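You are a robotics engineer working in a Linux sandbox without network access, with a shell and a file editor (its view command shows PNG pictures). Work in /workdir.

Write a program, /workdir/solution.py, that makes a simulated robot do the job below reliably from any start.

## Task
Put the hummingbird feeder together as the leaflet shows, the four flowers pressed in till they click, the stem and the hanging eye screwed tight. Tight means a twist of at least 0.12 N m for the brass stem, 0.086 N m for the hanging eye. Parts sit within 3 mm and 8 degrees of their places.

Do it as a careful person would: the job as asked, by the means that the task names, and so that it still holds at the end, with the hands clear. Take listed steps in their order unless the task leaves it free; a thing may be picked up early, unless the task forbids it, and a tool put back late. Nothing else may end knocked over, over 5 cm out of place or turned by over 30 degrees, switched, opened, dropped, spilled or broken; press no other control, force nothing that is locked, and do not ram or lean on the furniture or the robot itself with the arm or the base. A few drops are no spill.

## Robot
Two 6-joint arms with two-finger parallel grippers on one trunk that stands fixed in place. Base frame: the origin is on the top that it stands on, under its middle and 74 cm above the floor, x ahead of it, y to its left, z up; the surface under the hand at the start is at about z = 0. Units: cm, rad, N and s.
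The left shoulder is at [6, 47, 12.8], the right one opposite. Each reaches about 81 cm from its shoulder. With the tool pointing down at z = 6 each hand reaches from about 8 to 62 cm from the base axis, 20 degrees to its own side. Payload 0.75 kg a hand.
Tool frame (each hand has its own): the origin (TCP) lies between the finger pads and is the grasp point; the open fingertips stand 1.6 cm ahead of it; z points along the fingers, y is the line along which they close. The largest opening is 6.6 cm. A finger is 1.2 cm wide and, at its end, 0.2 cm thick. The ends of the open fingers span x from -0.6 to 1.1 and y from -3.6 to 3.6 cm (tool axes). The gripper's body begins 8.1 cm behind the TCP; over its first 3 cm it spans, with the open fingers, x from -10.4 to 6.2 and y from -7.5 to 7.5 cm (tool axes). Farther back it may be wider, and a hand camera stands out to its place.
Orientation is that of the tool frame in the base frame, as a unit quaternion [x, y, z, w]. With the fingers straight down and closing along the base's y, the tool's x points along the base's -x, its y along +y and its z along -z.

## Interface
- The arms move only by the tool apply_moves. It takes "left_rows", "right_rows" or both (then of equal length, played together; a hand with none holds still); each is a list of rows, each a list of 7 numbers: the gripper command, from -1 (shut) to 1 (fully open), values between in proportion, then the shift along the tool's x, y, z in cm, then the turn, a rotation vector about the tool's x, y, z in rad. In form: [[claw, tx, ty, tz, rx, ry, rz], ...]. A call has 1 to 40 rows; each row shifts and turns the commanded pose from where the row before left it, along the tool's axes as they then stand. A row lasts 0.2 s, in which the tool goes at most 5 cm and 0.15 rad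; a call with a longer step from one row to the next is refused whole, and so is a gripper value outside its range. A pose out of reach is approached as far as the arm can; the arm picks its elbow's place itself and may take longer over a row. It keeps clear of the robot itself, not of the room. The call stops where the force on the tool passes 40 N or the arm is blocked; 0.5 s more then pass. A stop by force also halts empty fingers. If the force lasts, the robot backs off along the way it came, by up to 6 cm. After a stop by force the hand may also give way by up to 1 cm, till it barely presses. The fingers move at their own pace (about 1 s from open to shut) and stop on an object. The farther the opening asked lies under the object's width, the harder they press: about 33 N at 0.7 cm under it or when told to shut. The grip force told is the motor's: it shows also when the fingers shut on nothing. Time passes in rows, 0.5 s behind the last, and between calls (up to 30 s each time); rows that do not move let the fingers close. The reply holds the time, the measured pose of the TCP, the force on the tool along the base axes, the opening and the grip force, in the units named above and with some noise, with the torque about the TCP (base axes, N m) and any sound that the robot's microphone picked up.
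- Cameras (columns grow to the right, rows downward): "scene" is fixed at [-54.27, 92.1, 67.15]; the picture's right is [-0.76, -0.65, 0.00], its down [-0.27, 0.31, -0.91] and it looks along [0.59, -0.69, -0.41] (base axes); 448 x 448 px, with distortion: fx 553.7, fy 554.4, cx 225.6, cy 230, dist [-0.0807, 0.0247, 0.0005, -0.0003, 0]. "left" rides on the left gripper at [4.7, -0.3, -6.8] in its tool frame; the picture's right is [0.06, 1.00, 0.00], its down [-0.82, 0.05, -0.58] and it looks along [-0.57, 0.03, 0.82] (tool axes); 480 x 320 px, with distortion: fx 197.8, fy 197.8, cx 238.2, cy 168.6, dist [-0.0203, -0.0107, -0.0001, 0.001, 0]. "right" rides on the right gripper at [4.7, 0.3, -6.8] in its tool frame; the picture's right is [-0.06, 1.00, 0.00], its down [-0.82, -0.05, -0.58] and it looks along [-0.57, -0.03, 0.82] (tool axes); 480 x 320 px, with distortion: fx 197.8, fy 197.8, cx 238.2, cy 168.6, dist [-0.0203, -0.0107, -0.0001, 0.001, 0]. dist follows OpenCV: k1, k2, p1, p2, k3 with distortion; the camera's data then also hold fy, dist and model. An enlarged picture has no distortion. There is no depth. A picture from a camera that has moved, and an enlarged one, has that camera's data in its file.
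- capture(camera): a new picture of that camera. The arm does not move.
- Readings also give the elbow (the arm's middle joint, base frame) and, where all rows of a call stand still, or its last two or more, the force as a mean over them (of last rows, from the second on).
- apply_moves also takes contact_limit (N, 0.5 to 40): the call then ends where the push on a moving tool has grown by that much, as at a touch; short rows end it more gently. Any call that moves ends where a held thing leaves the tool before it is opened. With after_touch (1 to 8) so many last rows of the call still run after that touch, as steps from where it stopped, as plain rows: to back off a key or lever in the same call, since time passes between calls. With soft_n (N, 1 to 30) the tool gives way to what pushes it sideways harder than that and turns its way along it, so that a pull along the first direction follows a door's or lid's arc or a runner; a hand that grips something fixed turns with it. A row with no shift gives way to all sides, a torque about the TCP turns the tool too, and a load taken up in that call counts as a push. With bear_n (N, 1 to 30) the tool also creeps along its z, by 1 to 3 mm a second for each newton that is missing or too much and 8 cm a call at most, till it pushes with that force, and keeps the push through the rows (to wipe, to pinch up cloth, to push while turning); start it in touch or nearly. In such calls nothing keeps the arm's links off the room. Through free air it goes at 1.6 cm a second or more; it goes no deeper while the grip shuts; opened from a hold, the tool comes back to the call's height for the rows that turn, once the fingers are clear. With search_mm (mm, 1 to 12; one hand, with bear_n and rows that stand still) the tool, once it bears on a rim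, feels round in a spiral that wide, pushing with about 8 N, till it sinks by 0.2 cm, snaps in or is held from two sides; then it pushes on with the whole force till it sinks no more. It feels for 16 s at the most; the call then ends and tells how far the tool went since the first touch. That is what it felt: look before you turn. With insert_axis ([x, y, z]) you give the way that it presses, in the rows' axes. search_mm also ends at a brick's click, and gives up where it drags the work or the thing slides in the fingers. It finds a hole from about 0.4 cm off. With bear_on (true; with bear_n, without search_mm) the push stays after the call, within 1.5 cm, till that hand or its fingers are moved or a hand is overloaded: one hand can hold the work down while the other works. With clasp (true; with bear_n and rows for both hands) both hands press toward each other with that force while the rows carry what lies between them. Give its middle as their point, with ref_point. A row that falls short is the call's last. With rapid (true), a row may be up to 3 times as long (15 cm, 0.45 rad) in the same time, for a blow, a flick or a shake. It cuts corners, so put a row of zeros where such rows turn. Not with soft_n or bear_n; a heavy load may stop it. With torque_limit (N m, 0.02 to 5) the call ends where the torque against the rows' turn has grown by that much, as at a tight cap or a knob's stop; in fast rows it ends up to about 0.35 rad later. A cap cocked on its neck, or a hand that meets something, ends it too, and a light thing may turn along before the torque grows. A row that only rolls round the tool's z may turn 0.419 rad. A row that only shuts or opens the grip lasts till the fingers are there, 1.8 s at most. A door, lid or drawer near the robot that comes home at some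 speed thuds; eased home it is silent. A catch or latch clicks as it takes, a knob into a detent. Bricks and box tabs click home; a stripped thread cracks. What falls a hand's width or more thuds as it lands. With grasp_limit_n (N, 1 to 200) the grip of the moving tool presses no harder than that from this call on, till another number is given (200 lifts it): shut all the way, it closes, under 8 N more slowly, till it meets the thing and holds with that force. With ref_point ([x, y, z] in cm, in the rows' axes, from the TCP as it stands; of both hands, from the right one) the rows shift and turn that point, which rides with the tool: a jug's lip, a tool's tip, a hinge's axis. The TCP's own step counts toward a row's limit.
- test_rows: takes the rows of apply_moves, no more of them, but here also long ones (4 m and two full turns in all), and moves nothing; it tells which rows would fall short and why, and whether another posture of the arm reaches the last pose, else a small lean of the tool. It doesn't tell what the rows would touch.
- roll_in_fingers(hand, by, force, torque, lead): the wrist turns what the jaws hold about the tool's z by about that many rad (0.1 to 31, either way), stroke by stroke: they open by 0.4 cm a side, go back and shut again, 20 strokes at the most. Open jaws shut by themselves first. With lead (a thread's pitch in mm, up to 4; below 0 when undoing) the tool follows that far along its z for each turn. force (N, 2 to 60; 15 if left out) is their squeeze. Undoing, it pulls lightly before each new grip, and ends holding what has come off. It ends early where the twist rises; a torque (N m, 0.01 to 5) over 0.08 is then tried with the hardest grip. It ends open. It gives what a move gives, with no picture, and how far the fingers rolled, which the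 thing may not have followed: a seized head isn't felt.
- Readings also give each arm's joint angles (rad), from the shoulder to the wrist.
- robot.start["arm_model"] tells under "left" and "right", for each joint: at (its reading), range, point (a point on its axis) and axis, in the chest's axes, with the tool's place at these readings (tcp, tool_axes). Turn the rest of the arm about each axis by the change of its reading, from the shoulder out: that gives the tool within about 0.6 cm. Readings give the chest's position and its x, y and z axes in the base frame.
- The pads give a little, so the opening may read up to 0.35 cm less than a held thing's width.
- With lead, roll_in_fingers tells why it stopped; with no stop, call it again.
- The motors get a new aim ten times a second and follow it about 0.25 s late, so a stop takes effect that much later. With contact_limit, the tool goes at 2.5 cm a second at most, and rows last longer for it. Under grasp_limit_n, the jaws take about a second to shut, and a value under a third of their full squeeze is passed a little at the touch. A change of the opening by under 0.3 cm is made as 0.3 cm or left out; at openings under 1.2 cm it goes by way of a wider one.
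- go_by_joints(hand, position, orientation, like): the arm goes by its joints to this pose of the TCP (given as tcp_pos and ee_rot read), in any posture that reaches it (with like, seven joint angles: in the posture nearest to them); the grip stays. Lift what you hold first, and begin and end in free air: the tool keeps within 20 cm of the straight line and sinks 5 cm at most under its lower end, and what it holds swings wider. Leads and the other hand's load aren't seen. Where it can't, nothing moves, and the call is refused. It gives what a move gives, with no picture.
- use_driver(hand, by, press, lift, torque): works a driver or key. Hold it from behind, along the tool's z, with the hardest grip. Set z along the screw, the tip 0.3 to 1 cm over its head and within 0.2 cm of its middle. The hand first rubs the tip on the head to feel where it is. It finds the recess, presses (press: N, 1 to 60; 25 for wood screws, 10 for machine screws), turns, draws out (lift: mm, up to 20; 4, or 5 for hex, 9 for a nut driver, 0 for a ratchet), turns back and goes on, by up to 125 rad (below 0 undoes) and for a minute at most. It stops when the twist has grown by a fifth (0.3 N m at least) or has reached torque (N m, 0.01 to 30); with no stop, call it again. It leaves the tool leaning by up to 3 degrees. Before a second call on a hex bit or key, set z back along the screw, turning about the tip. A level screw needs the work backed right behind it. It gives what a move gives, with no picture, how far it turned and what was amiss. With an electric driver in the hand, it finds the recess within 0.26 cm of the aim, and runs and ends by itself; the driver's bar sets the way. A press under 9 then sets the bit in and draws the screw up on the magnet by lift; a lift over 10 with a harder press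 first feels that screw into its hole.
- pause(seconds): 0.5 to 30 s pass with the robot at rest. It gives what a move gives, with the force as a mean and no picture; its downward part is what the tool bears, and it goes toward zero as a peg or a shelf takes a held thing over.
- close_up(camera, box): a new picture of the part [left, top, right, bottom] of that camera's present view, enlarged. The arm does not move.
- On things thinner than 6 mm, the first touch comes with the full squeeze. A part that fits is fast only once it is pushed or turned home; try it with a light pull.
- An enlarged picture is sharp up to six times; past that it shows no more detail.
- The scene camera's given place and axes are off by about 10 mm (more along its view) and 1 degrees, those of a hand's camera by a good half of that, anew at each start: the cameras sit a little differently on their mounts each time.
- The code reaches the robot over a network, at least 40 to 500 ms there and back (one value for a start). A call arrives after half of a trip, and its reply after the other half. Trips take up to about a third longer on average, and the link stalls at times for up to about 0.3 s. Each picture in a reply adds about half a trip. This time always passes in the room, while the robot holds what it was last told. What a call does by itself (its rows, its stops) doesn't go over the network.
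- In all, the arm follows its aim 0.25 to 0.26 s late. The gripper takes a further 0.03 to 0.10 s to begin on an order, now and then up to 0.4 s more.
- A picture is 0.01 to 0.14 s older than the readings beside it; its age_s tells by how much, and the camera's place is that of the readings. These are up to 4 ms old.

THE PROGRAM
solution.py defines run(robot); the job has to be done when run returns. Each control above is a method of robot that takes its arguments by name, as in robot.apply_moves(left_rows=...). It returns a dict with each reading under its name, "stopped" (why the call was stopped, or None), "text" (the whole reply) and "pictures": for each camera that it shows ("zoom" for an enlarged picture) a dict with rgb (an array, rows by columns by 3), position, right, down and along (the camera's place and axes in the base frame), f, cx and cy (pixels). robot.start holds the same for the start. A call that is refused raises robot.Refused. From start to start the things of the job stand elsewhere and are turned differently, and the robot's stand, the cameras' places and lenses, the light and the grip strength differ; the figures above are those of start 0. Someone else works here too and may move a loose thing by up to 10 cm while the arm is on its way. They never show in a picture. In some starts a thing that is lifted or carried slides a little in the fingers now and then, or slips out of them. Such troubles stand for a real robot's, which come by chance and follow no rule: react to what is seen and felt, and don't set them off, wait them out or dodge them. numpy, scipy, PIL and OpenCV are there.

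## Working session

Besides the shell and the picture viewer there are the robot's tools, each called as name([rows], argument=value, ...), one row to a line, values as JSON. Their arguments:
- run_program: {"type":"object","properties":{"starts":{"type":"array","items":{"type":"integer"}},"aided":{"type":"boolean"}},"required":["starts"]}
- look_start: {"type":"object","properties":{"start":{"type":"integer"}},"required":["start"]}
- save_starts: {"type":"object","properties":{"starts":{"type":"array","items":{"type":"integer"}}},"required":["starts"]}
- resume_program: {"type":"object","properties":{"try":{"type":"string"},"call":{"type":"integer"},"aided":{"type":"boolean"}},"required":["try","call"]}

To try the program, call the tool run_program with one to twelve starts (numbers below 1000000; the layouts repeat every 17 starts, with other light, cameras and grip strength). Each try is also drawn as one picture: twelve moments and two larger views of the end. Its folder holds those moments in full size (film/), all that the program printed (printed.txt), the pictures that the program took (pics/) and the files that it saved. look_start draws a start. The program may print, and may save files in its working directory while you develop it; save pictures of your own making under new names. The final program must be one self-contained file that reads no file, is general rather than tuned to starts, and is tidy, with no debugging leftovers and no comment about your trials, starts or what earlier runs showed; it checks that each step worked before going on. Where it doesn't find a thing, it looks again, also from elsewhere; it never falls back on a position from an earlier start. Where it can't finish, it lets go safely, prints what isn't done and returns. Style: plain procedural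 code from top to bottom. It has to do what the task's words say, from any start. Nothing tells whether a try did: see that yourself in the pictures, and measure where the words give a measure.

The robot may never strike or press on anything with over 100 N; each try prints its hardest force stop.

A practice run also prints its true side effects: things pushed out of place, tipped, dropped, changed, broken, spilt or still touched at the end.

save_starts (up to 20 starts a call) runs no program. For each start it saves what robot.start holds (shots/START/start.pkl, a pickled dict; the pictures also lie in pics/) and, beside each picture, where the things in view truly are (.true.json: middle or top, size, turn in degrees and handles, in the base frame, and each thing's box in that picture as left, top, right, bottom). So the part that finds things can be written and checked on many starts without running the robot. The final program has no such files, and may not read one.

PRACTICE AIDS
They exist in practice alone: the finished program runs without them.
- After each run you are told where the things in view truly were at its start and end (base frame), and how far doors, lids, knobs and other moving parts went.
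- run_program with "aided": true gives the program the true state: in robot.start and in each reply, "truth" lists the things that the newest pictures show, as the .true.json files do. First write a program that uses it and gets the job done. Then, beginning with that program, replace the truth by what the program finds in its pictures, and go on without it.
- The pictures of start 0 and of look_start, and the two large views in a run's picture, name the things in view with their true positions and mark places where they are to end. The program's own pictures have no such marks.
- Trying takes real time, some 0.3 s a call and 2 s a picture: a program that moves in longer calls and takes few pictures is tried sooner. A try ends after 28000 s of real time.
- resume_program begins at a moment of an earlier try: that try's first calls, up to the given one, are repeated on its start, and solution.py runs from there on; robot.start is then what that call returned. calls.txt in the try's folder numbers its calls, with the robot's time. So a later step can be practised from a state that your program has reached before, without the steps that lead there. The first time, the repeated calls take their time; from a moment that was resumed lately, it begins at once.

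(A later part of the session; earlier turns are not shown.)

```bash
cd /workdir; ls; wc -l src/*.py; cat build.sh
```

```text
__pycache__
b1.py
b2.py
b3.py
b4.py
b5.py
build.sh
c1.py
c2.py
cal.pkl
cl.py
common.py
core.py
d1.txt
d2.txt
design.py
dry.py
e1.py
e2.py
e35.py
ed.py
errs.py
fit1.pkl
fit1.py
geterr.py
held.pkl
held2.pkl
ident.py
lag.py
lay.py
lib0.py
m1.png
m2.png
m2.py
meas.py
mkres.py
mkv.py
mont.py
o1.txt
o2.txt
off.py
p1.py
p2.py
pics
q1.py
q10.py
q2.py
q3.py
q4.py
q5.py
q6.py
q7.py
q8.py
q9.py
runs
rv.py
seg.sh
shots
sol_035.py
sol_046.py
sol_054.py
solution.py
src
src_old_033
src_old_034
src_old_035
src_old_035pre
src_old_046
src_old_054
start0
stock.pkl
stock_old.pkl
t1.py
t2.py
t3.py
t4.py
t5.py
t6.py
t7.py
t8.py
tab.py
tips.py
tr.py
v1.py
v2.py
v3.py
v4.py
v5.py
v5a.txt
v5b.txt
x1.py
x10.py
x11.py
x12.py
x13.py
x14.py
x15.py
x16.py
x17.py
x2.py
x3.py
x37.py
x39.py
x4.py
x40.py
x41.py
x42.py
x43.py
x44.py
x47.py
x48.py
x5.py
x52.py
x6.py
x7.py
x8.py
x9.py
xb.sh
xlib.py
xloop.py
    86 src/a_head.py
   227 src/b_arm.py
   169 src/c_pictures.py
   108 src/d_shapes.py
    88 src/dev.py
   142 src/e_fitting.py
   136 src/f_calibration.py
   194 src/g_finding.py
   153 src/h_room.py
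   297 src/i_handling.py
   419 src/j_assembly.py
   113 src/z_run.py
  2132 total
#!/bin/bash
# ./build.sh [extra.py]  -> dev build; ./build.sh final -> final build
cd /workdir
if [ "$1" = final ]; then cat src/[a-z]_*.py > solution.py; else cat src/[a-z]_*.py $1 src/dev.py > solution.py; fi
cat src/[a-z]_*.py > core.py
python3 -m py_compile solution.py
```

```bash
cd /workdir; cat src/a_head.py src/b_arm.py
```

```text
"""Put the hummingbird feeder together: dish, cover, four flowers, stem, moat, eye.

Lengths are in cm. A pose is a pair (position, rotation matrix) in the base frame; a part's
frame has its origin in the middle of its foot and z along its axis.
"""
from collections import namedtuple
from contextlib import suppress
from functools import cache, partial

import cv2
import numpy as np
from scipy.linalg import block_diag
from scipy.ndimage import distance_transform_edt, map_coordinates
from scipy.optimize import least_squares
from scipy.spatial import KDTree
from scipy.spatial.transform import Rotation

HANDS = ("left", "right")
OTHER = {"left": "right", "right": "left"}
SIDE = {"left": 1.0, "right": -1.0}
UP = np.array([0.0, 0.0, 1.0])
state = {}


class Trouble(Exception):
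    """A step did not work."""


def unit(v):
    return v / np.linalg.norm(v, axis=-1, keepdims=True)


def turn(vector):
    """Rotation matrix (or matrices) of a rotation vector."""
    return Rotation.from_rotvec(vector).as_matrix()


def about(axis, angle):
    return turn(np.multiply.outer(angle, np.eye(3)[axis]))


def turn_between(rot_a, rot_b):
    """Rotation vector, in the base frame, that takes rot_a to rot_b."""
    return Rotation.from_matrix(rot_b @ rot_a.T).as_rotvec()


def compose(a, b):
    return a[0] + a[1] @ b[0], a[1] @ b[1]


def inverse(a):
    return -a[1].T @ a[0], a[1].T


def placed(points, pose):
    return points @ pose[1].T + pose[0]


def heading(yaw):
    return about(2, yaw)[..., 0]


def bearing(way):
    return np.arctan2(way[..., 1], way[..., 0])


def wrapped(angle):
    return (angle + np.pi) % (2 * np.pi) - np.pi


def shifted(pose, by):
    return pose[0] + by, pose[1]


def tipped(pose):
    return np.arccos(np.clip(pose[1][2, 2], -1, 1))


def pointing_down(yaw, lean=(0.0, 0.0)):
    """Tool rotation with the camera facing `yaw` and the fingers leaning toward `lean` (rad)."""
    return turn([lean[1], -lean[0], 0.0]) @ tilted(yaw, 0.0)


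def tilted(yaw, tilt):
    """Tool rotation (or many) with the camera facing `yaw` and the fingers leaning that way by `tilt`."""
    return about(2, yaw) @ about(1, np.pi - tilt)


# ---------------------------------------------------------------- arms

UPPER_ARM, UPPER_ARM_BEND, FOREARM, WRIST_TO_TCP = 30.594, 0.1974, 30.0, 19.97
JOINT_LOW = np.array([-3.0, -1.75, 0.15, -2.0, 0.3, -2.95])
JOINT_HIGH = np.array([3.0, 1.18, 3.0, 2.0, 2.16, 2.95])
FULL_OPENING = 6.6
SHOULDER_SAG = 0.0008  # rad for each cm of reach
SHOULDER_GIVE = 0.001  # rad for each N
JOG = np.array([0.008, 0, -0.014, -0.02, 0.022, 0.02])  # frees the joints and hardly moves the TCP


def forward(hand, q):
    """TCP position, tool rotation and elbow position at joint angles q (one set or many)."""
    waist = about(2, q[..., 0])
    elbow = state["shoulder"][hand] + UPPER_ARM * (waist @ about(1, q[..., 1] + UPPER_ARM_BEND))[..., 2]
    forearm = waist @ about(1, q[..., 1] + q[..., 2])
    rot = forearm @ about(2, q[..., 3]) @ about(1, q[..., 4]) @ about(2, q[..., 5])
    return elbow + FOREARM * forearm[..., 2] + WRIST_TO_TCP * rot[..., 2], rot, elbow


def joints_for(hand, pos, rot):
    """Joint readings that truly put the tool at this pose (or these poses); nan if out of reach."""
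    wrist = pos - WRIST_TO_TCP * rot[..., 2] - state["shoulder"][hand]
    span = np.linalg.norm(wrist, axis=-1)
    waist = np.arctan2(wrist[..., 1], wrist[..., 0])
    slope = np.arccos(wrist[..., 2] / span)
    reach = np.clip(span, 1.0, UPPER_ARM + FOREARM - 1e-6)
    upper = slope - np.arccos((reach ** 2 + UPPER_ARM ** 2 - FOREARM ** 2) / (2 * reach * UPPER_ARM))
    lower = slope + np.arccos((reach ** 2 + FOREARM ** 2 - UPPER_ARM ** 2) / (2 * reach * FOREARM))
    m = np.swapaxes(about(2, waist) @ about(1, lower), -1, -2) @ rot
    q = np.stack([waist, upper - UPPER_ARM_BEND, lower - upper + UPPER_ARM_BEND,
                  np.arctan2(m[..., 1, 2], m[..., 0, 2]), np.arccos(np.clip(m[..., 2, 2], -1, 1)),
                  np.arctan2(m[..., 2, 1], -m[..., 2, 0])], axis=-1)
    return np.where((span > reach)[..., None], np.nan, q - state["errors"][hand][:6])


def reachable(hand, q):
    if np.isnan(q).any():
        raise Trouble("a pose is out of the %s arm's reach" % hand)
    return q


def joints(hand):
    """Joint readings, signed so that both arms count alike."""
    flip = -SIDE[hand]
    return np.delete(state["reading"][hand + "_joint angles"], 2) * [flip, 1, 1, flip, 1, flip]


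def aimed_joints(hand):
    return joints_for(hand, *state["aim"][hand]) + state["errors"][hand][:6]


def read_pose(hand):
    return np.array(state["reading"][hand + "_tcp_pos"], float), forward(hand, joints(hand))[1]


def corrected(hand, q, tcp):
    """Where the tool truly is: the reading, corrected by the calibrated joint offsets."""
    pos, rot, _ = forward(hand, q + state["errors"][hand][:6])
    return pos + tcp - forward(hand, q)[0], rot


def tool_pose(hand):
    return corrected(hand, joints(hand), read_pose(hand)[0])


def opening(hand):
    return state["reading"][hand + "_grip_width"]


def reach_of(hand, pos):
    return np.linalg.norm((pos - state["shoulder"][hand])[..., :2], axis=-1)


def push(hand):
    """Downward push in N as the shoulder feels it; the other joints' friction drops out."""
    reading, pos = state["reading"], read_pose(hand)[0]
    torque = np.cross(pos - state["shoulder"][hand], reading[hand + "_wrist_force"])
    torque += 100 * np.array(reading[hand + "_moment"])
    return -torque @ about(2, joints(hand)[0])[:, 1] / reach_of(hand, pos)


def listen(reply):
    state["heard"] += [line for line in reply["text"].splitlines() if line.startswith("heard")]
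    return reply


def play(hand, aims, rest=1, **options):
    """Command the tool through a list of poses; returns why it was stopped, if it was."""
    poses, claw = [state["aim"][hand], *aims], 2 * state["claw"][hand] / FULL_OPENING - 1
    poses += poses[-1:] * rest
    rows = [[claw, *(a[1].T @ (b[0] - a[0])), *(a[1].T @ turn_between(a[1], b[1]))] for a, b in zip(poses, poses[1:])]
    for first in range(0, len(rows), 40):
        batch = np.array(rows[first:first + 40], float).tolist()
        state["reading"] = listen(state["robot"].apply_moves(**{hand + "_rows": batch}, **options))
        state["aim"][hand] = poses[first + len(batch)]
        if state["reading"]["stopped"]:
            state["aim"] = {each: read_pose(each) for each in HANDS}
            return state["reading"]["stopped"]
    return None


def between(start, end, step, swing=0.12):
    """Evenly spaced poses on the straight way from one pose to another."""
    shift, spin = end[0] - start[0], turn_between(start[1], end[1])
    count = int(np.ceil(max(np.linalg.norm(shift) / step, np.linalg.norm(spin) / swing, 1e-6)))
    return [(start[0] + shift * i / count, turn(spin * i / count) @ start[1]) for i in range(1, count + 1)]


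def drive(hand, route, rest=1, **options):
    """Command the arm through a list of joint angles."""
    aims = [state["aim"][hand]]
    for pose in zip(*forward(hand, reachable(hand, np.array(route)))[:2]):
        aims += between(aims[-1], pose, 4.0, 0.145)
    stopped = play(hand, aims[1:], rest, **options)
    if stopped:
        raise Trouble("the %s arm was stopped: %s" % (hand, stopped))


def with_lag(hand, route, lag):
    """Commands for a route: the joints trail them, and the shoulder much more so when it lifts."""
    lag = np.tile(lag, (len(route), 1))
    lifting = np.diff(route[:, 1], prepend=joints(hand)[1]) < 0
    sag = -SHOULDER_SAG * reach_of(hand, forward(hand, route)[0])
    lag[:, 1] = np.where(lifting, np.minimum(lag[:, 1], sag), np.maximum(lag[:, 1], -0.006))
    return route + lag


def straight(hand, start, goal, step=1.5):
    """Joint angles along the straight way between two true poses."""
    return reachable(hand, joints_for(hand, *map(np.array, zip(*between(start, goal, step)))))


def go(hand, goal, step=1.5):
    drive(hand, with_lag(hand, straight(hand, tool_pose(hand), goal, step), aimed_joints(hand) - joints(hand)))


def raised(hand, pose, by):
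    """The pose that the shoulder alone lifts this one to."""
    q = reachable(hand, joints_for(hand, *pose)) + state["errors"][hand][:6]
    q[1] -= by / reach_of(hand, pose[0])
    return forward(hand, q)[:2]


def landing(hand, point, height):
    """The pose that the shoulder alone takes the tool to, for a point of it to be at this height."""
    pos, rot = tool_pose(hand)
    shoulder, waist = state["shoulder"][hand], about(2, joints(hand)[0] + state["errors"][hand][0])
    outward, _, up = (pos + rot @ point - shoulder) @ waist
    swing = turn(waist[:, 1] * (np.arctan2(up, outward) - np.arcsin((height - shoulder[2]) / np.hypot(up, outward))))
    return shoulder + swing @ (pos - shoulder), swing @ rot


def settle(hand, goal, point, within=0.07):
    """Set all joints but the shoulder so that a point of the tool will land on its goal. The joints stick,
    so each try jogs them loose and lets them arrive from the same side."""
    target = goal[0] + goal[1] @ point
    for attempt in range(14):
        pos, rot = landing(hand, point, target[2])
        off = joints_for(hand, *goal) - joints_for(hand, pos, rot)
        off[1] = 0
        if np.linalg.norm(pos + rot @ point - target) < within * (1 + attempt / 10) and abs(off).max() < 0.02:
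            return
        if attempt:
            state["trail"][hand] += off / min(attempt, 2)
        aim = joints(hand) + off + state["trail"][hand]
        aim[1] = aimed_joints(hand)[1]
        drive(hand, [aim + JOG, aim + JOG, aim])


def sink(hand, point, height, limit, step=0.15):
    """Lower a point of the tool by the shoulder alone, which keeps it from straying.
    False if the hand bears with limit N before it is at that height."""
    for _ in range(50):
        pos, rot = tool_pose(hand)
        gap = (pos + rot @ point)[2] - height
        if gap < 0.07 or push(hand) >= limit:
            break
        aim = aimed_joints(hand)
        aim[1] = max(aim[1], joints(hand)[1] - 0.008) + min(step, max(0.7 * gap, 0.1)) / reach_of(hand, pos)
        drive(hand, [aim])
    return gap < 0.07


def set_claw(hand, width, **options):
    state["claw"][hand] = float(np.clip(width, 0, FULL_OPENING))
    play(hand, [], **options)


def roll(hand, angle, point, step=0.4, **options):
    """Roll the wrist about a point of the tool; returns why it was stopped, if it was."""
    pos, rot = state["aim"][hand]
    rots = rot @ about(2, np.linspace(0, angle, int(abs(angle) / step) + 2)[1:])
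    stopped = play(hand, [(pos, r) for r in rots], ref_point=list(map(float, point)), **options)
    if not stopped:
        state["aim"][hand] = pos + (rot - rots[-1]) @ point, rots[-1]
    return stopped


def bear(hand, force):
    """Set the shoulder to push down with about this many N; its friction holds it between -5 and 4."""
    aim = aimed_joints(hand)
    aim[1] += np.clip(force - push(hand), -25, 15) * SHOULDER_GIVE
    drive(hand, [aim], rest=0)


def sweep(hand, q_from, q_to):
    """Joint angles along an arc round the shoulder, with height and reach changing evenly."""
    ends = forward(hand, np.array([q_from, q_to]) + state["errors"][hand][:6])[0] - state["shoulder"][hand]
    angle, reach = np.arctan2(ends[:, 1], ends[:, 0]), np.hypot(ends[:, 0], ends[:, 1])
    length = np.linalg.norm([np.ptp(angle) * reach.max(), np.ptp(reach), np.ptp(ends[:, 2])])
    change = q_to - q_from
    swing = abs(change[[0, 3, 5]]).sum() + abs(change[[1, 2, 4]].sum())
    count = int(max(length / 2.0, swing / 0.09)) + 2
    share = (1 - np.cos(np.linspace(0, np.pi, count + 1))) / 2
    plain = q_from + np.outer(share, change)
    rot = forward(hand, plain + state["errors"][hand][:6])[1]
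    angle, reach, height = (np.interp(share, [0, 1], v) for v in (angle, reach, ends[:, 2]))
    pos = np.column_stack([reach * np.cos(angle), reach * np.sin(angle), height]) + state["shoulder"][hand]
    route = joints_for(hand, pos, rot)[1:]
    return route if ((route > JOINT_LOW - 0.05) & (route < JOINT_HIGH + 0.05)).all() else plain[1:]


def follow(hand, route):
    drive(hand, with_lag(hand, route, np.zeros(6)), rest=2)
```

```bash
cd /workdir; cat src/c_pictures.py src/d_shapes.py src/e_fitting.py
```

```text
# ---------------------------------------------------------------- pictures

def make_view(hand, picture):
    """A picture without distortion, with its colour maps and the arm's posture."""
    rgb = picture["rgb"]
    lens = np.array([[picture["f"], 0, picture["cx"]], [0, picture.get("fy", picture["f"]), picture["cy"]], [0, 0, 1]])
    if "dist" in picture:
        maps = cv2.initUndistortRectifyMap(lens, np.array(picture["dist"], float), None, lens, rgb.shape[1::-1], cv2.CV_32F)
        rgb = cv2.remap(rgb, *maps, cv2.INTER_CUBIC, borderMode=cv2.BORDER_REPLICATE)
    axes = np.column_stack([picture["right"], picture["down"], picture["along"]])
    return {"hand": hand, "q": joints(hand), "lens": lens, "opening": opening(hand), "zoom": max(1.0, lens[0, 0] / 210),
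            "rgb": cv2.GaussianBlur(rgb.astype(np.float32), (0, 0), 0.6), "tcp": read_pose(hand)[0],
            "read": (np.array(picture["position"], float), Rotation.from_matrix(axes).as_matrix())}


def capture(hand):
    return make_view(hand, listen(state["robot"].capture(camera=hand))["pictures"][hand])


def look(hand, points):
    """An enlargement of where these points show, unless they fill the picture anyway, and the whole picture."""
    view = capture(hand)
    pixels, size = project(view, points), np.array(view["rgb"].shape[1::-1])
    half = size * max((np.ptp(pixels, axis=0) / size).max() * 0.6, 0.13)
    if half[0] > 0.36 * size[0]:
        return [view]
    middle = np.clip((pixels.min(axis=0) + pixels.max(axis=0)) / 2, half, size - half)
    box = [int(edge) for edge in (*(middle - half), *(middle + half))]
    return [make_view(hand, state["robot"].close_up(camera=hand, box=box)["pictures"]["zoom"]), view]


def hiding(view, clouds):
    """The view with what lies behind these clouds of points left out."""
    mask = np.zeros(view["rgb"].shape[:2], np.uint8)
    for cloud in clouds:
        pixels = project(view, cloud)
        if (pixels > -999).all():
            cv2.fillConvexPoly(mask, cv2.convexHull(pixels.round().astype(np.int32)), 1)
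    return dict(view, covered=cv2.dilate(mask, np.ones((7, 7))) > 0)


def true_cameras(hand, q, pos, rot, errors):
    """Camera poses as read (one or many), corrected by joint offsets and the mount's error."""
    read_pos, read_rot, _ = forward(hand, q)
    true_pos, true_rot, _ = forward(hand, q + errors[:6])
    back = np.swapaxes(read_rot, -1, -2)
    offset = back @ (pos - read_pos)[..., None] + errors[6:9, None]
    return true_pos + (true_rot @ offset)[..., 0], true_rot @ turn(errors[9:]) @ back @ rot


def camera(view):
    if "camera" not in view:
        view["camera"] = true_cameras(view["hand"], view["q"], *view["read"], state["errors"][view["hand"]])
    return view["camera"]


def tool_at(view):
    return corrected(view["hand"], view["q"], view["tcp"])


def project(view, points, pose=None):
    """Pixels of base-frame points; far outside the picture for points behind the camera."""
    pos, rot = pose or camera(view)
    image = (points - pos) @ rot @ view["lens"].T
    return np.where(image[..., 2:] > 1, image[..., :2] / np.maximum(image[..., 2:], 1), -9999.0)


def at_height(view, pixels, z):
    """Where the rays through these pixels meet a level plane."""
    pos, rot = camera(view)
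    rays = np.concatenate([pixels, np.ones_like(pixels[..., :1])], axis=-1) @ np.linalg.inv(view["lens"]).T @ rot.T
    return pos + rays * (z - pos[2]) / np.minimum(rays[..., 2:], -0.05)


def sample(image, pixels, outside=np.nan):
    return map_coordinates(image, np.moveaxis(pixels, -1, 0)[::-1], order=1, cval=outside, output=np.float32)


def tints(rgb):
    """Log ratios red/green and green/blue, and log brightness."""
    red, green, blue = np.moveaxis(np.log(rgb + 8), -1, 0)
    return red - green, green - blue, np.maximum(red, green)


def learn_wood(hand, views):
    """Note how this camera renders the table top; all colours are judged against it."""
    warm, gold, light = np.concatenate([np.reshape(tints(v["rgb"]), (3, -1))[:, ::7] for v in views], axis=1)
    wood = (warm > 0.08) & (warm < 0.45) & (gold > 0.2) & (gold < 0.8) & (light > 4.4)
    state["wood"][hand] = np.median([warm[wood], gold[wood], light[wood]], axis=1)


def surfaces(warm, gold, light):
    """Maps that are above zero where tints, taken against the wood's, show each kind of surface."""
    return {"yellow": np.minimum(gold - 0.3, warm + 0.4),
            "brass": np.minimum(gold - 0.15, warm + 0.4),
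            "green": np.minimum(-0.42 - warm, gold + 0.45),
            "red": np.minimum(warm - 0.7 * gold - 0.24, light + 1.5),
            "pale": np.min([-0.15 - gold, light + 0.9, 0.15 - warm], axis=0),
            "wood": np.min([0.25 - gold, gold + 0.15, 0.22 - warm, warm + 0.3, light + 1.0], axis=0)}


def against_wood(view):
    return np.array(tints(view["rgb"])) - state["wood"][view["hand"]][:, None, None]


def colours(view):
    if "colours" not in view:
        view["colours"] = surfaces(*against_wood(view))
    return view["colours"]


def finger_mask(view):
    """True where the fingers, at their present opening, cover the picture."""
    if "fingers" not in view:
        pos, rot = tool_at(view)
        mask = np.zeros(view["rgb"].shape[:2], np.uint8)
        for finger in finger_points(view["opening"]):
            points = pos + finger[finger[:, 2] > -6.5] @ rot.T
            cam_pos, cam_rot = camera(view)
            pixels = project(view, points[(points - cam_pos) @ cam_rot[:, 2] > 1.2])
            cv2.fillConvexPoly(mask, cv2.convexHull(pixels.round().astype(np.int32)), 1)
        grow = 2 * int(view["lens"][0, 0] / 100) + 1
        view["fingers"] = cv2.dilate(mask, np.ones((grow, grow))) > 0
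    return view["fingers"]


def in_sight(view, points, pixels):
    """Which points lie in the picture and are hidden neither by the fingers nor by what they hold."""
    pos, rot = tool_at(view)
    local = (points - pos) @ rot
    mask = finger_mask(view)
    inside = np.all((pixels > 3) & (pixels < np.subtract(mask.shape[::-1], 4)), axis=1)
    x, y = np.where(inside, pixels.T, 0).astype(int)
    between = (abs(local[:, 1]) < view["opening"] / 2 - 0.05) & (local[:, 2] < 1.5)
    return inside & (between | ~mask[y, x]) & ~view.get("covered", np.zeros_like(mask))[y, x]


def finger_points(width):
    """Points on the outline of each finger, in the tool frame."""
    points = []
    for z in (1.55, 0.6, -0.5, -1.7, -3.0, -4.2, -6.0, -7.5):
        half, thick = min(0.5 + 0.42 * (1.55 - z), 2.85), min(0.22 + 0.38 * (1.55 - z), 2.3)
        points += [(0.3 + x, width / 2 + y, z) for x in (-half, 0, half) for y in (0, thick)]
    return np.array(points), np.array(points) * [1, -1, 1]


def blobs(view, score, z):
    """Whole patches where score is above zero: middle pixel, area at height z, fill, share of wood round them."""
    fine = cv2.resize(score, None, fx=3, fy=3, interpolation=cv2.INTER_LINEAR) > 0
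    hidden, wood = finger_mask(view).astype(np.float32), colours(view)["wood"]
    pos, rot = camera(view)
    found = []
    for outline in cv2.findContours(fine.astype(np.uint8), cv2.RETR_EXTERNAL, cv2.CHAIN_APPROX_SIMPLE)[0]:
        hull = cv2.convexHull(outline)
        moments = cv2.moments(hull)
        if moments["m00"] < 90:
            continue
        middle = (np.array([moments["m10"], moments["m01"]]) / moments["m00"] + 0.5) / 3 - 0.5
        rim = (hull[:, 0] + 0.5) / 3 - 0.5
        ray = at_height(view, middle, z) - pos
        if sample(hidden, rim + 2 * unit(rim - middle), 1).max() > 0 or ray[2] > -0.45 * np.linalg.norm(ray):
            continue
        depth = ray @ rot[:, 2]
        found.append({"pixel": middle, "fill": cv2.contourArea(outline) / moments["m00"],
                      "area": moments["m00"] / 9 * (depth / view["lens"][0, 0]) ** 2 * depth / np.linalg.norm(ray),
                      "on wood": np.mean(sample(wood, rim + 4 * unit(rim - middle), 0) > 0)})
    return found


# ---------------------------------------------------------------- shapes

# Cross sections (radius, height) of the parts, which are round but for the details in part_edges.
SECTIONS = {
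    "dish": [[(0, 0.25), (0.9, 0.25), (0.9, 4.4), (0.7, 4.7), (0.3, 4.7), (0.3, 5.9), (0, 5.9)]],
    "cover": [[(0.98, 0.9), (2, 0.9), (2, 0), (7.6, 0), (7.6, 0.9), (7.4, 1.1), (1.72, 1.1), (1.72, 2.7), (0.98, 2.7)],
              [(9.15, 0), (9.55, 0), (9.55, 0.5), (9.15, 0.5)]],
    "flower": [[(0, 0), (0.32, 0), (0.45, 0.88), (0.83, 0.95), (1.17, 1.45), (1.27, 2.15), (1.15, 2.15),
                (0.6, 1.52), (0.5, 2.0), (0.19, 2.1), (0.19, 1.2), (0, 1.2)]],
    "stem": [[(0.3, 0), (1.35, 0), (1.35, 1.4), (0.7, 1.4), (0.7, 8.5), (0.3, 8.5), (0.3, 11.4), (0, 11.4), (0, 1), (0.3, 1)]],
    "moat": [[(0.35, 0), (2.5, 0), (2.7, 2), (2.4, 2), (2.3, 0.3), (0.8, 0.3), (0.8, 2), (0.35, 2)]],
    "eye": [[(0.3, 0), (0.95, 0), (0.95, 1.6), (0, 1.6), (0, 0.9), (0.3, 0.9)]]}
DISH_WALL = [(6.4, 0.25), (6.7, 0), (7.0, 2.7), (6.8, 2.7)]  # clear, so it hides nothing
PETALS = (1.45, 0.174, 2.2)  # mean radius, its swing and the height of the flower's rim
RING = (1.17, 0.23, 2.9)  # the eye's ring: radius, the wire's radius and the height of its middle
PORT_RADIUS, PORTS = 0.5, 4.7 * about(2, np.arange(4) * np.pi / 2)[:, :, 0] + 1.1 * UP
LENGTH = {"dish": 5.9, "cover": 2.7, "flower": 2.2, "stem": 11.4, "moat": 2.0, "eye": 4.3}
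RADIUS = {"dish": 7.0, "cover": 9.6, "flower": 1.5, "stem": 1.35, "moat": 2.7, "eye": 1.4}
COLOUR = {"dish": "pale", "cover": "red", "flower": "yellow", "stem": "brass", "moat": "green", "eye": "brass"}
SYMMETRY = {"cover": 4, "flower": 5, "eye": 2}
CELL = 0.05


def circle(radius, height, count=None):
    angle = np.linspace(0, 2 * np.pi, count or int(14 + 22 * np.sqrt(radius)), endpoint=False)
    return np.column_stack([radius * np.cos(angle), radius * np.sin(angle), np.full_like(angle, height)])


def crease(points):
    """Edge rows (point, direction, radius, slope, side) of a sharp closed edge."""
    along = unit(np.roll(points, -1, axis=0) - np.roll(points, 1, axis=0))
    return np.column_stack([points, along, np.tile([0, 0, 1], (len(points), 1))])


def flanks(points, along, radius, slope):
    """Edge rows of both outlines of a round surface whose axis runs through these points."""
    rows = np.column_stack([points, np.broadcast_to(along, points.shape), radius + 0 * points[:, 0], slope + 0 * points[:, 0]])
    return np.vstack([np.column_stack([rows, np.full(len(rows), side)]) for side in (-1, 1)])


def petals():
    points = circle(1, 0, 60)
    return points * (PETALS[0] + PETALS[1] * np.cos(5 * np.arctan2(points[:, 1:2], points[:, :1]))) + PETALS[2] * UP


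def ring():
    return circle(RING[0], 0, 40)[:, [0, 2, 1]] + RING[2] * UP


def cover_marks():
    """Edge rows of what shows how the cover is turned: its spokes and its ports."""
    ways = heading(np.pi / 4 + np.arange(4) * np.pi / 2)
    spokes = [flanks(np.outer(np.arange(7.8, 9, 0.1), way) + 0.25 * UP, way, 0.27, 0) for way in ways]
    return np.vstack(spokes + [crease(circle(PORT_RADIUS, 0) + port) for port in PORTS])


def part_edges(kind):
    rows = []
    for section in map(np.array, SECTIONS[kind] + [DISH_WALL] * (kind == "dish")):
        sides = np.roll(section, -1, axis=0) - section
        bends = np.sum(unit(sides) * unit(np.roll(sides, 1, axis=0)), axis=1)
        for (radius, z), (out, up), bend in zip(section, sides, bends):
            if radius > 0 and bend < 0.75 and not (kind == "flower" and z > 2.1):
                rows.append(crease(circle(radius, z)))
            if radius > 0 and up > 0.25:
                share = np.linspace(0, 1, int(3 + 5 * up ** 0.7))[1:-1]
                rows.append(flanks(np.outer(z + up * share, UP), UP, radius + out * share, -out / up))
    if kind == "cover":
        rows.append(cover_marks())
    if kind == "flower":
        rows.append(crease(petals()))
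    if kind == "eye":
        rows.append(flanks(ring(), crease(ring())[:, 3:6], RING[1], 0))
    return np.vstack(rows)


@cache
def skin(kind):
    """Points all over a part's surface."""
    step, points = max(LENGTH[kind], 2 * RADIUS[kind]) / 40, []
    for section in map(np.array, SECTIONS[kind] + [DISH_WALL + [(0, 0)]] * (kind == "dish")):
        for start, end in zip(section, np.roll(section, -1, axis=0)):
            for radius, z in np.linspace(start, end, int(np.linalg.norm(end - start) / step) + 1, endpoint=False):
                points.append(circle(radius, z, int(6.3 * radius / step) + 1))
    if kind == "flower":
        points += [petals() * [share, share, 1] for share in (0.9, 0.95, 1)]
    if kind == "eye":
        points += [ring() + RING[1] * way for way in np.vstack([np.eye(3), -np.eye(3)])]
    return np.vstack(points)


@cache
def shape(*stack):
    """Edges and cross-section map of parts (kind, height) that share an axis."""
    edges, solid = [], np.zeros((int(20 / CELL), int(10 / CELL)), np.uint8)
    for kind, z in stack:
        rows = part_edges(kind) + z * np.eye(9)[2]
        edges.append(rows[rows[:, 2] > 3] if kind == "dish" and len(stack) > 1 else rows)
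        for section in SECTIONS[kind]:
            cv2.fillPoly(solid, [np.round(np.add(section, [0, z + 0.5]) / CELL).astype(np.int32)], 1)
    return {"stack": stack, "edges": np.vstack(edges), "solid": cv2.erode(solid, np.ones((3, 3))) > 0,
            "middle": UP * (stack[0][1] + LENGTH[stack[0][0]] / 2)}


def single(kind):
    return shape((kind, 0))


# ---------------------------------------------------------------- fitting shapes to pictures

def outline(model, pose, view, anywhere=False):
    """The edge points of a shape that the camera sees: points, normals of their sight planes, pixels,
    normals in the picture, pixels per cm along these, and which rows of the shape they are."""
    cam_pos, cam_rot = camera(view)
    lens = (cam_pos - pose[0]) @ pose[1]
    points, axis, (radius, slope, side) = model["edges"][:, :3], model["edges"][:, 3:6], model["edges"].T[6:, :, None]
    along = np.sum((points - lens) * axis, axis=1, keepdims=True)
    across = points - lens - along * axis
    cos = -(slope * along + radius) / np.linalg.norm(across, axis=1, keepdims=True)
    out = cos * unit(across) + side * np.sqrt(np.maximum(1 - cos ** 2, 1e-6)) * np.cross(axis, unit(across))
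    points, normals = points + radius * out, unit(out + slope * axis) @ pose[1].T
    sight = points + np.geomspace(0.1, np.linalg.norm(np.ptp(points, axis=0)), 30)[:, None, None] * unit(lens - points)
    cells = np.stack([np.hypot(sight[..., 0], sight[..., 1]), sight[..., 2] + 0.5], axis=-1) / CELL
    cells = np.clip(cells + 0.5, 0, np.subtract(model["solid"].shape[::-1], 1)).astype(int)
    hidden = model["solid"][cells[..., 1], cells[..., 0]]
    if model["stack"][0][0] == "eye":
        hidden |= np.hypot(np.hypot(sight[..., 0], sight[..., 2] - RING[2]) - RING[0], sight[..., 1]) < 0.93 * RING[1]
    points = points @ pose[1].T + pose[0]
    pixels = project(view, points)
    rows = np.flatnonzero(~hidden.any(axis=0) & (abs(cos[:, 0]) < 0.97)
                          & (pixels[:, 0] > -999 if anywhere else in_sight(view, points, pixels)))
    flat = normals[rows] @ cam_rot[:, :2]
    scale = view["lens"][0, 0] / np.linalg.norm(flat, axis=1) / ((points[rows] - cam_pos) @ cam_rot[:, 2])
    return points[rows], normals[rows], pixels[rows], unit(flat), scale, rows


def middle_of(model, pose):
    return pose[0] + pose[1] @ model["middle"]


def nearest_edges(view, pixels, normals, reach):
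    """Offsets along the normals to the best edge within about reach pixels, and how clear each is (0 to 1)."""
    step = max(0.5, reach / 10, 0.3 * view["zoom"])
    offsets = step * np.arange(-int(2 * reach / step) - 3, int(2 * reach / step) + 4)
    strips = (pixels[:, None] + offsets[:, None] * normals[:, None])
    beside = 0.7 * view["zoom"] * normals[:, None, ::-1] * [1, -1]
    colour = sum(cv2.remap(view["rgb"], np.float32(strips + k * beside), None, cv2.INTER_LINEAR,
                           borderMode=cv2.BORDER_REPLICATE) for k in (-1, 0, 1)) / 3
    change = np.linalg.norm(colour[:, 2:] - colour[:, :-2], axis=2) * view["zoom"] / step
    change /= np.sqrt(np.linalg.norm(colour[:, 1:-1], axis=2) + 40)
    before, here, after = change[:, :-2], change[:, 1:-1], change[:, 2:]
    peaks = offsets[2:-2] + step * (after - before) / np.maximum(4 * here - 2 * before - 2 * after, 1e-6)
    clear = np.where((here > before) & (here >= after), here ** 2 / (here ** 2 + 1), 0)
    best = np.arange(len(pixels)), np.argmax(clear * np.exp(-0.5 * (peaks / reach) ** 2), axis=1)
    return np.where(clear[best] > 0, peaks[best], 0), clear[best]


def fit(model, pose, views, shift, twist, axes=np.eye(3)):
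    """The pose that lays a shape's edges on those of the pictures, and the share of its edges that are found.
    shift and twist say how far off the given pose may be, along and about the axes."""
    expected, middle = pose, middle_of(model, pose)
    stiffness = block_diag(*(axes / np.square(give) @ axes.T for give in (shift, twist)))
    for reach in np.geomspace(3.0, 0.7, 9):
        centre = middle_of(model, pose)
        matrix = stiffness.copy()
        pull = -stiffness @ np.concatenate([centre - middle, turn_between(expected[1], pose[1])])
        found = []
        for view in views:
            points, normals, pixels, flat, scale, _ = outline(model, pose, view)
            if len(points) > 5:
                noise = view["zoom"] ** 0.7
                off, clear = nearest_edges(view, pixels, flat, reach * noise)
                weight = clear / (1 + (off / (0.7 * reach * noise)) ** 2) ** 2
                slopes = np.column_stack([normals, np.cross(points - centre, normals)]) * scale[:, None]
                matrix += slopes.T * weight @ slopes / (1.5 * noise) ** 2
                pull += slopes.T * weight @ off / (1.5 * noise) ** 2
                found += list(clear * np.exp(-0.5 * (off / noise) ** 2))
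        change = np.linalg.solve(matrix, pull)
        rot = turn(change[3:]) @ pose[1]
        pose = centre + change[:3] - rot @ model["middle"], rot
    return pose, sum(found) / (len(found) + 10)


def clues(view, colour, step):
    """A coarse map, in cells of step pixels, of the edges' direction (doubled), the colour's match and what is in sight."""
    match = colours(view)[colour]
    small = [cv2.resize(np.float32(image), None, fx=1 / step, fy=1 / step, interpolation=cv2.INTER_AREA)
             for image in (view["rgb"], match, finger_mask(view) & (match < 0.1) | view.get("covered", False))]
    level = np.sqrt(np.linalg.norm(small[0], axis=2, keepdims=True) + 40)
    slope = (cv2.Sobel(small[0], -1, 1, 0) + 1j * cv2.Sobel(small[0], -1, 0, 1)) / level / 4
    doubled = (slope ** 2).sum(axis=2) / ((abs(slope) ** 2).sum(axis=2) + 2)
    field = np.dstack([doubled.real, doubled.imag, np.tanh(small[1] / 0.1), np.ones_like(small[1])]) * (small[2] < 0.3)[..., None]
    return np.pad(cv2.GaussianBlur(np.float32(field), (0, 0), 0.6), ((1, 1), (1, 1), (0, 0)))


def silhouette(view, points, step):
    """The cells, of step pixels, that a cloud of points covers, and those just round it."""
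    cells = np.clip((project(view, points) + 0.5) // step, -60, max(view["rgb"].shape) // step + 60).astype(int)
    corner, mask = cells.min(axis=0) - 4, np.zeros(np.ptp(cells, axis=0) + 9, np.uint8)
    mask[tuple((cells - corner).T)] = 1
    mask = cv2.morphologyEx(mask, cv2.MORPH_CLOSE, np.ones((3, 3)))
    return np.argwhere(mask) + corner, np.argwhere(cv2.dilate(mask, np.ones((5, 5))) > mask) + corner


def search(model, poses, view, within, level=UP):
    """Slide each pose, by up to within cm across the level, to where it suits the picture best.
    Returns (score, pose), the best first."""
    kind, height = model["stack"][0]
    cam_pos, cam_rot = camera(view)
    per_cm = view["lens"][0, 0] / max((middle_of(model, poses[0]) - cam_pos) @ cam_rot[:, 2], 3)
    step = max(1.0, per_cm * max(0.07 * np.sqrt(RADIUS[kind]), within / 20))
    field = clues(view, COLOUR[kind], step)
    span = int(within * per_cm / step)
    offsets = np.argwhere(np.hypot(*np.ogrid[-span:span + 1, -span:span + 1]) <= span) - span

    def under(cells):
        x, y = np.moveaxis(np.clip(cells + offsets[:, None] + 1, 0, np.subtract(field.shape[1::-1], 1)), -1, 0)
        return field[y, x]

    found = []
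    for pose in poses:
        pixels, flat = outline(model, pose, view, anywhere=True)[2:4]
        some = slice(None, None, len(pixels) // 200 + 1)
        doubled, edges = (flat[some] @ [1, 1j]) ** 2, under(((pixels[some] + 0.5) // step).astype(int))
        score = (edges[..., 0] @ doubled.real + edges[..., 1] @ doubled.imag) / (edges[..., 3].sum(axis=1) + 0.15 * len(doubled) + 1)
        area, halo = (under(cells[::len(cells) // 150 + 1]) for cells in silhouette(view, placed(skin(kind) + height * UP, pose), step))
        for cells, worth in ((area, 0.4 * area[..., 2]), (halo, -0.8 * np.maximum(halo[..., 2], 0))):
            score += worth.sum(axis=1) / (cells[..., 3].sum(axis=1) + 0.15 * cells.shape[1])
        middle = middle_of(model, pose)
        ray = cam_rot @ np.linalg.solve(view["lens"], np.append(project(view, middle) + step * offsets[score.argmax()], 1))
        found.append((score.max(), shifted(pose, cam_pos + ray * ((middle - cam_pos) @ level) / (ray @ level) - middle)))
    return sorted(found, key=lambda each: -each[0])


def locate(model, poses, views, within, shift, twist, axes=np.eye(3)):
    """The best fit near any of these poses, and the share of its edges that are found."""
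    found = search(model, poses, views[0], within, axes[:, 2])
    if within > 1:
        found = search(model, [pose for _, pose in found[:6]], views[0], within / 3, axes[:, 2])
    fits = [fit(model, pose, views, shift, twist, axes) for _, pose in found[:3]]
    return max(fits, key=lambda each: each[1])


def spun(pose, kind, step=None):
    """A pose with all the turns about the part's axis that look different."""
    step = step or 0.25 / RADIUS[kind]
    count = int(np.pi / SYMMETRY[kind] / step) if kind in SYMMETRY else 0
    return [(pose[0], pose[1] @ about(2, step * k)) for k in range(-count, count + 1)]
```

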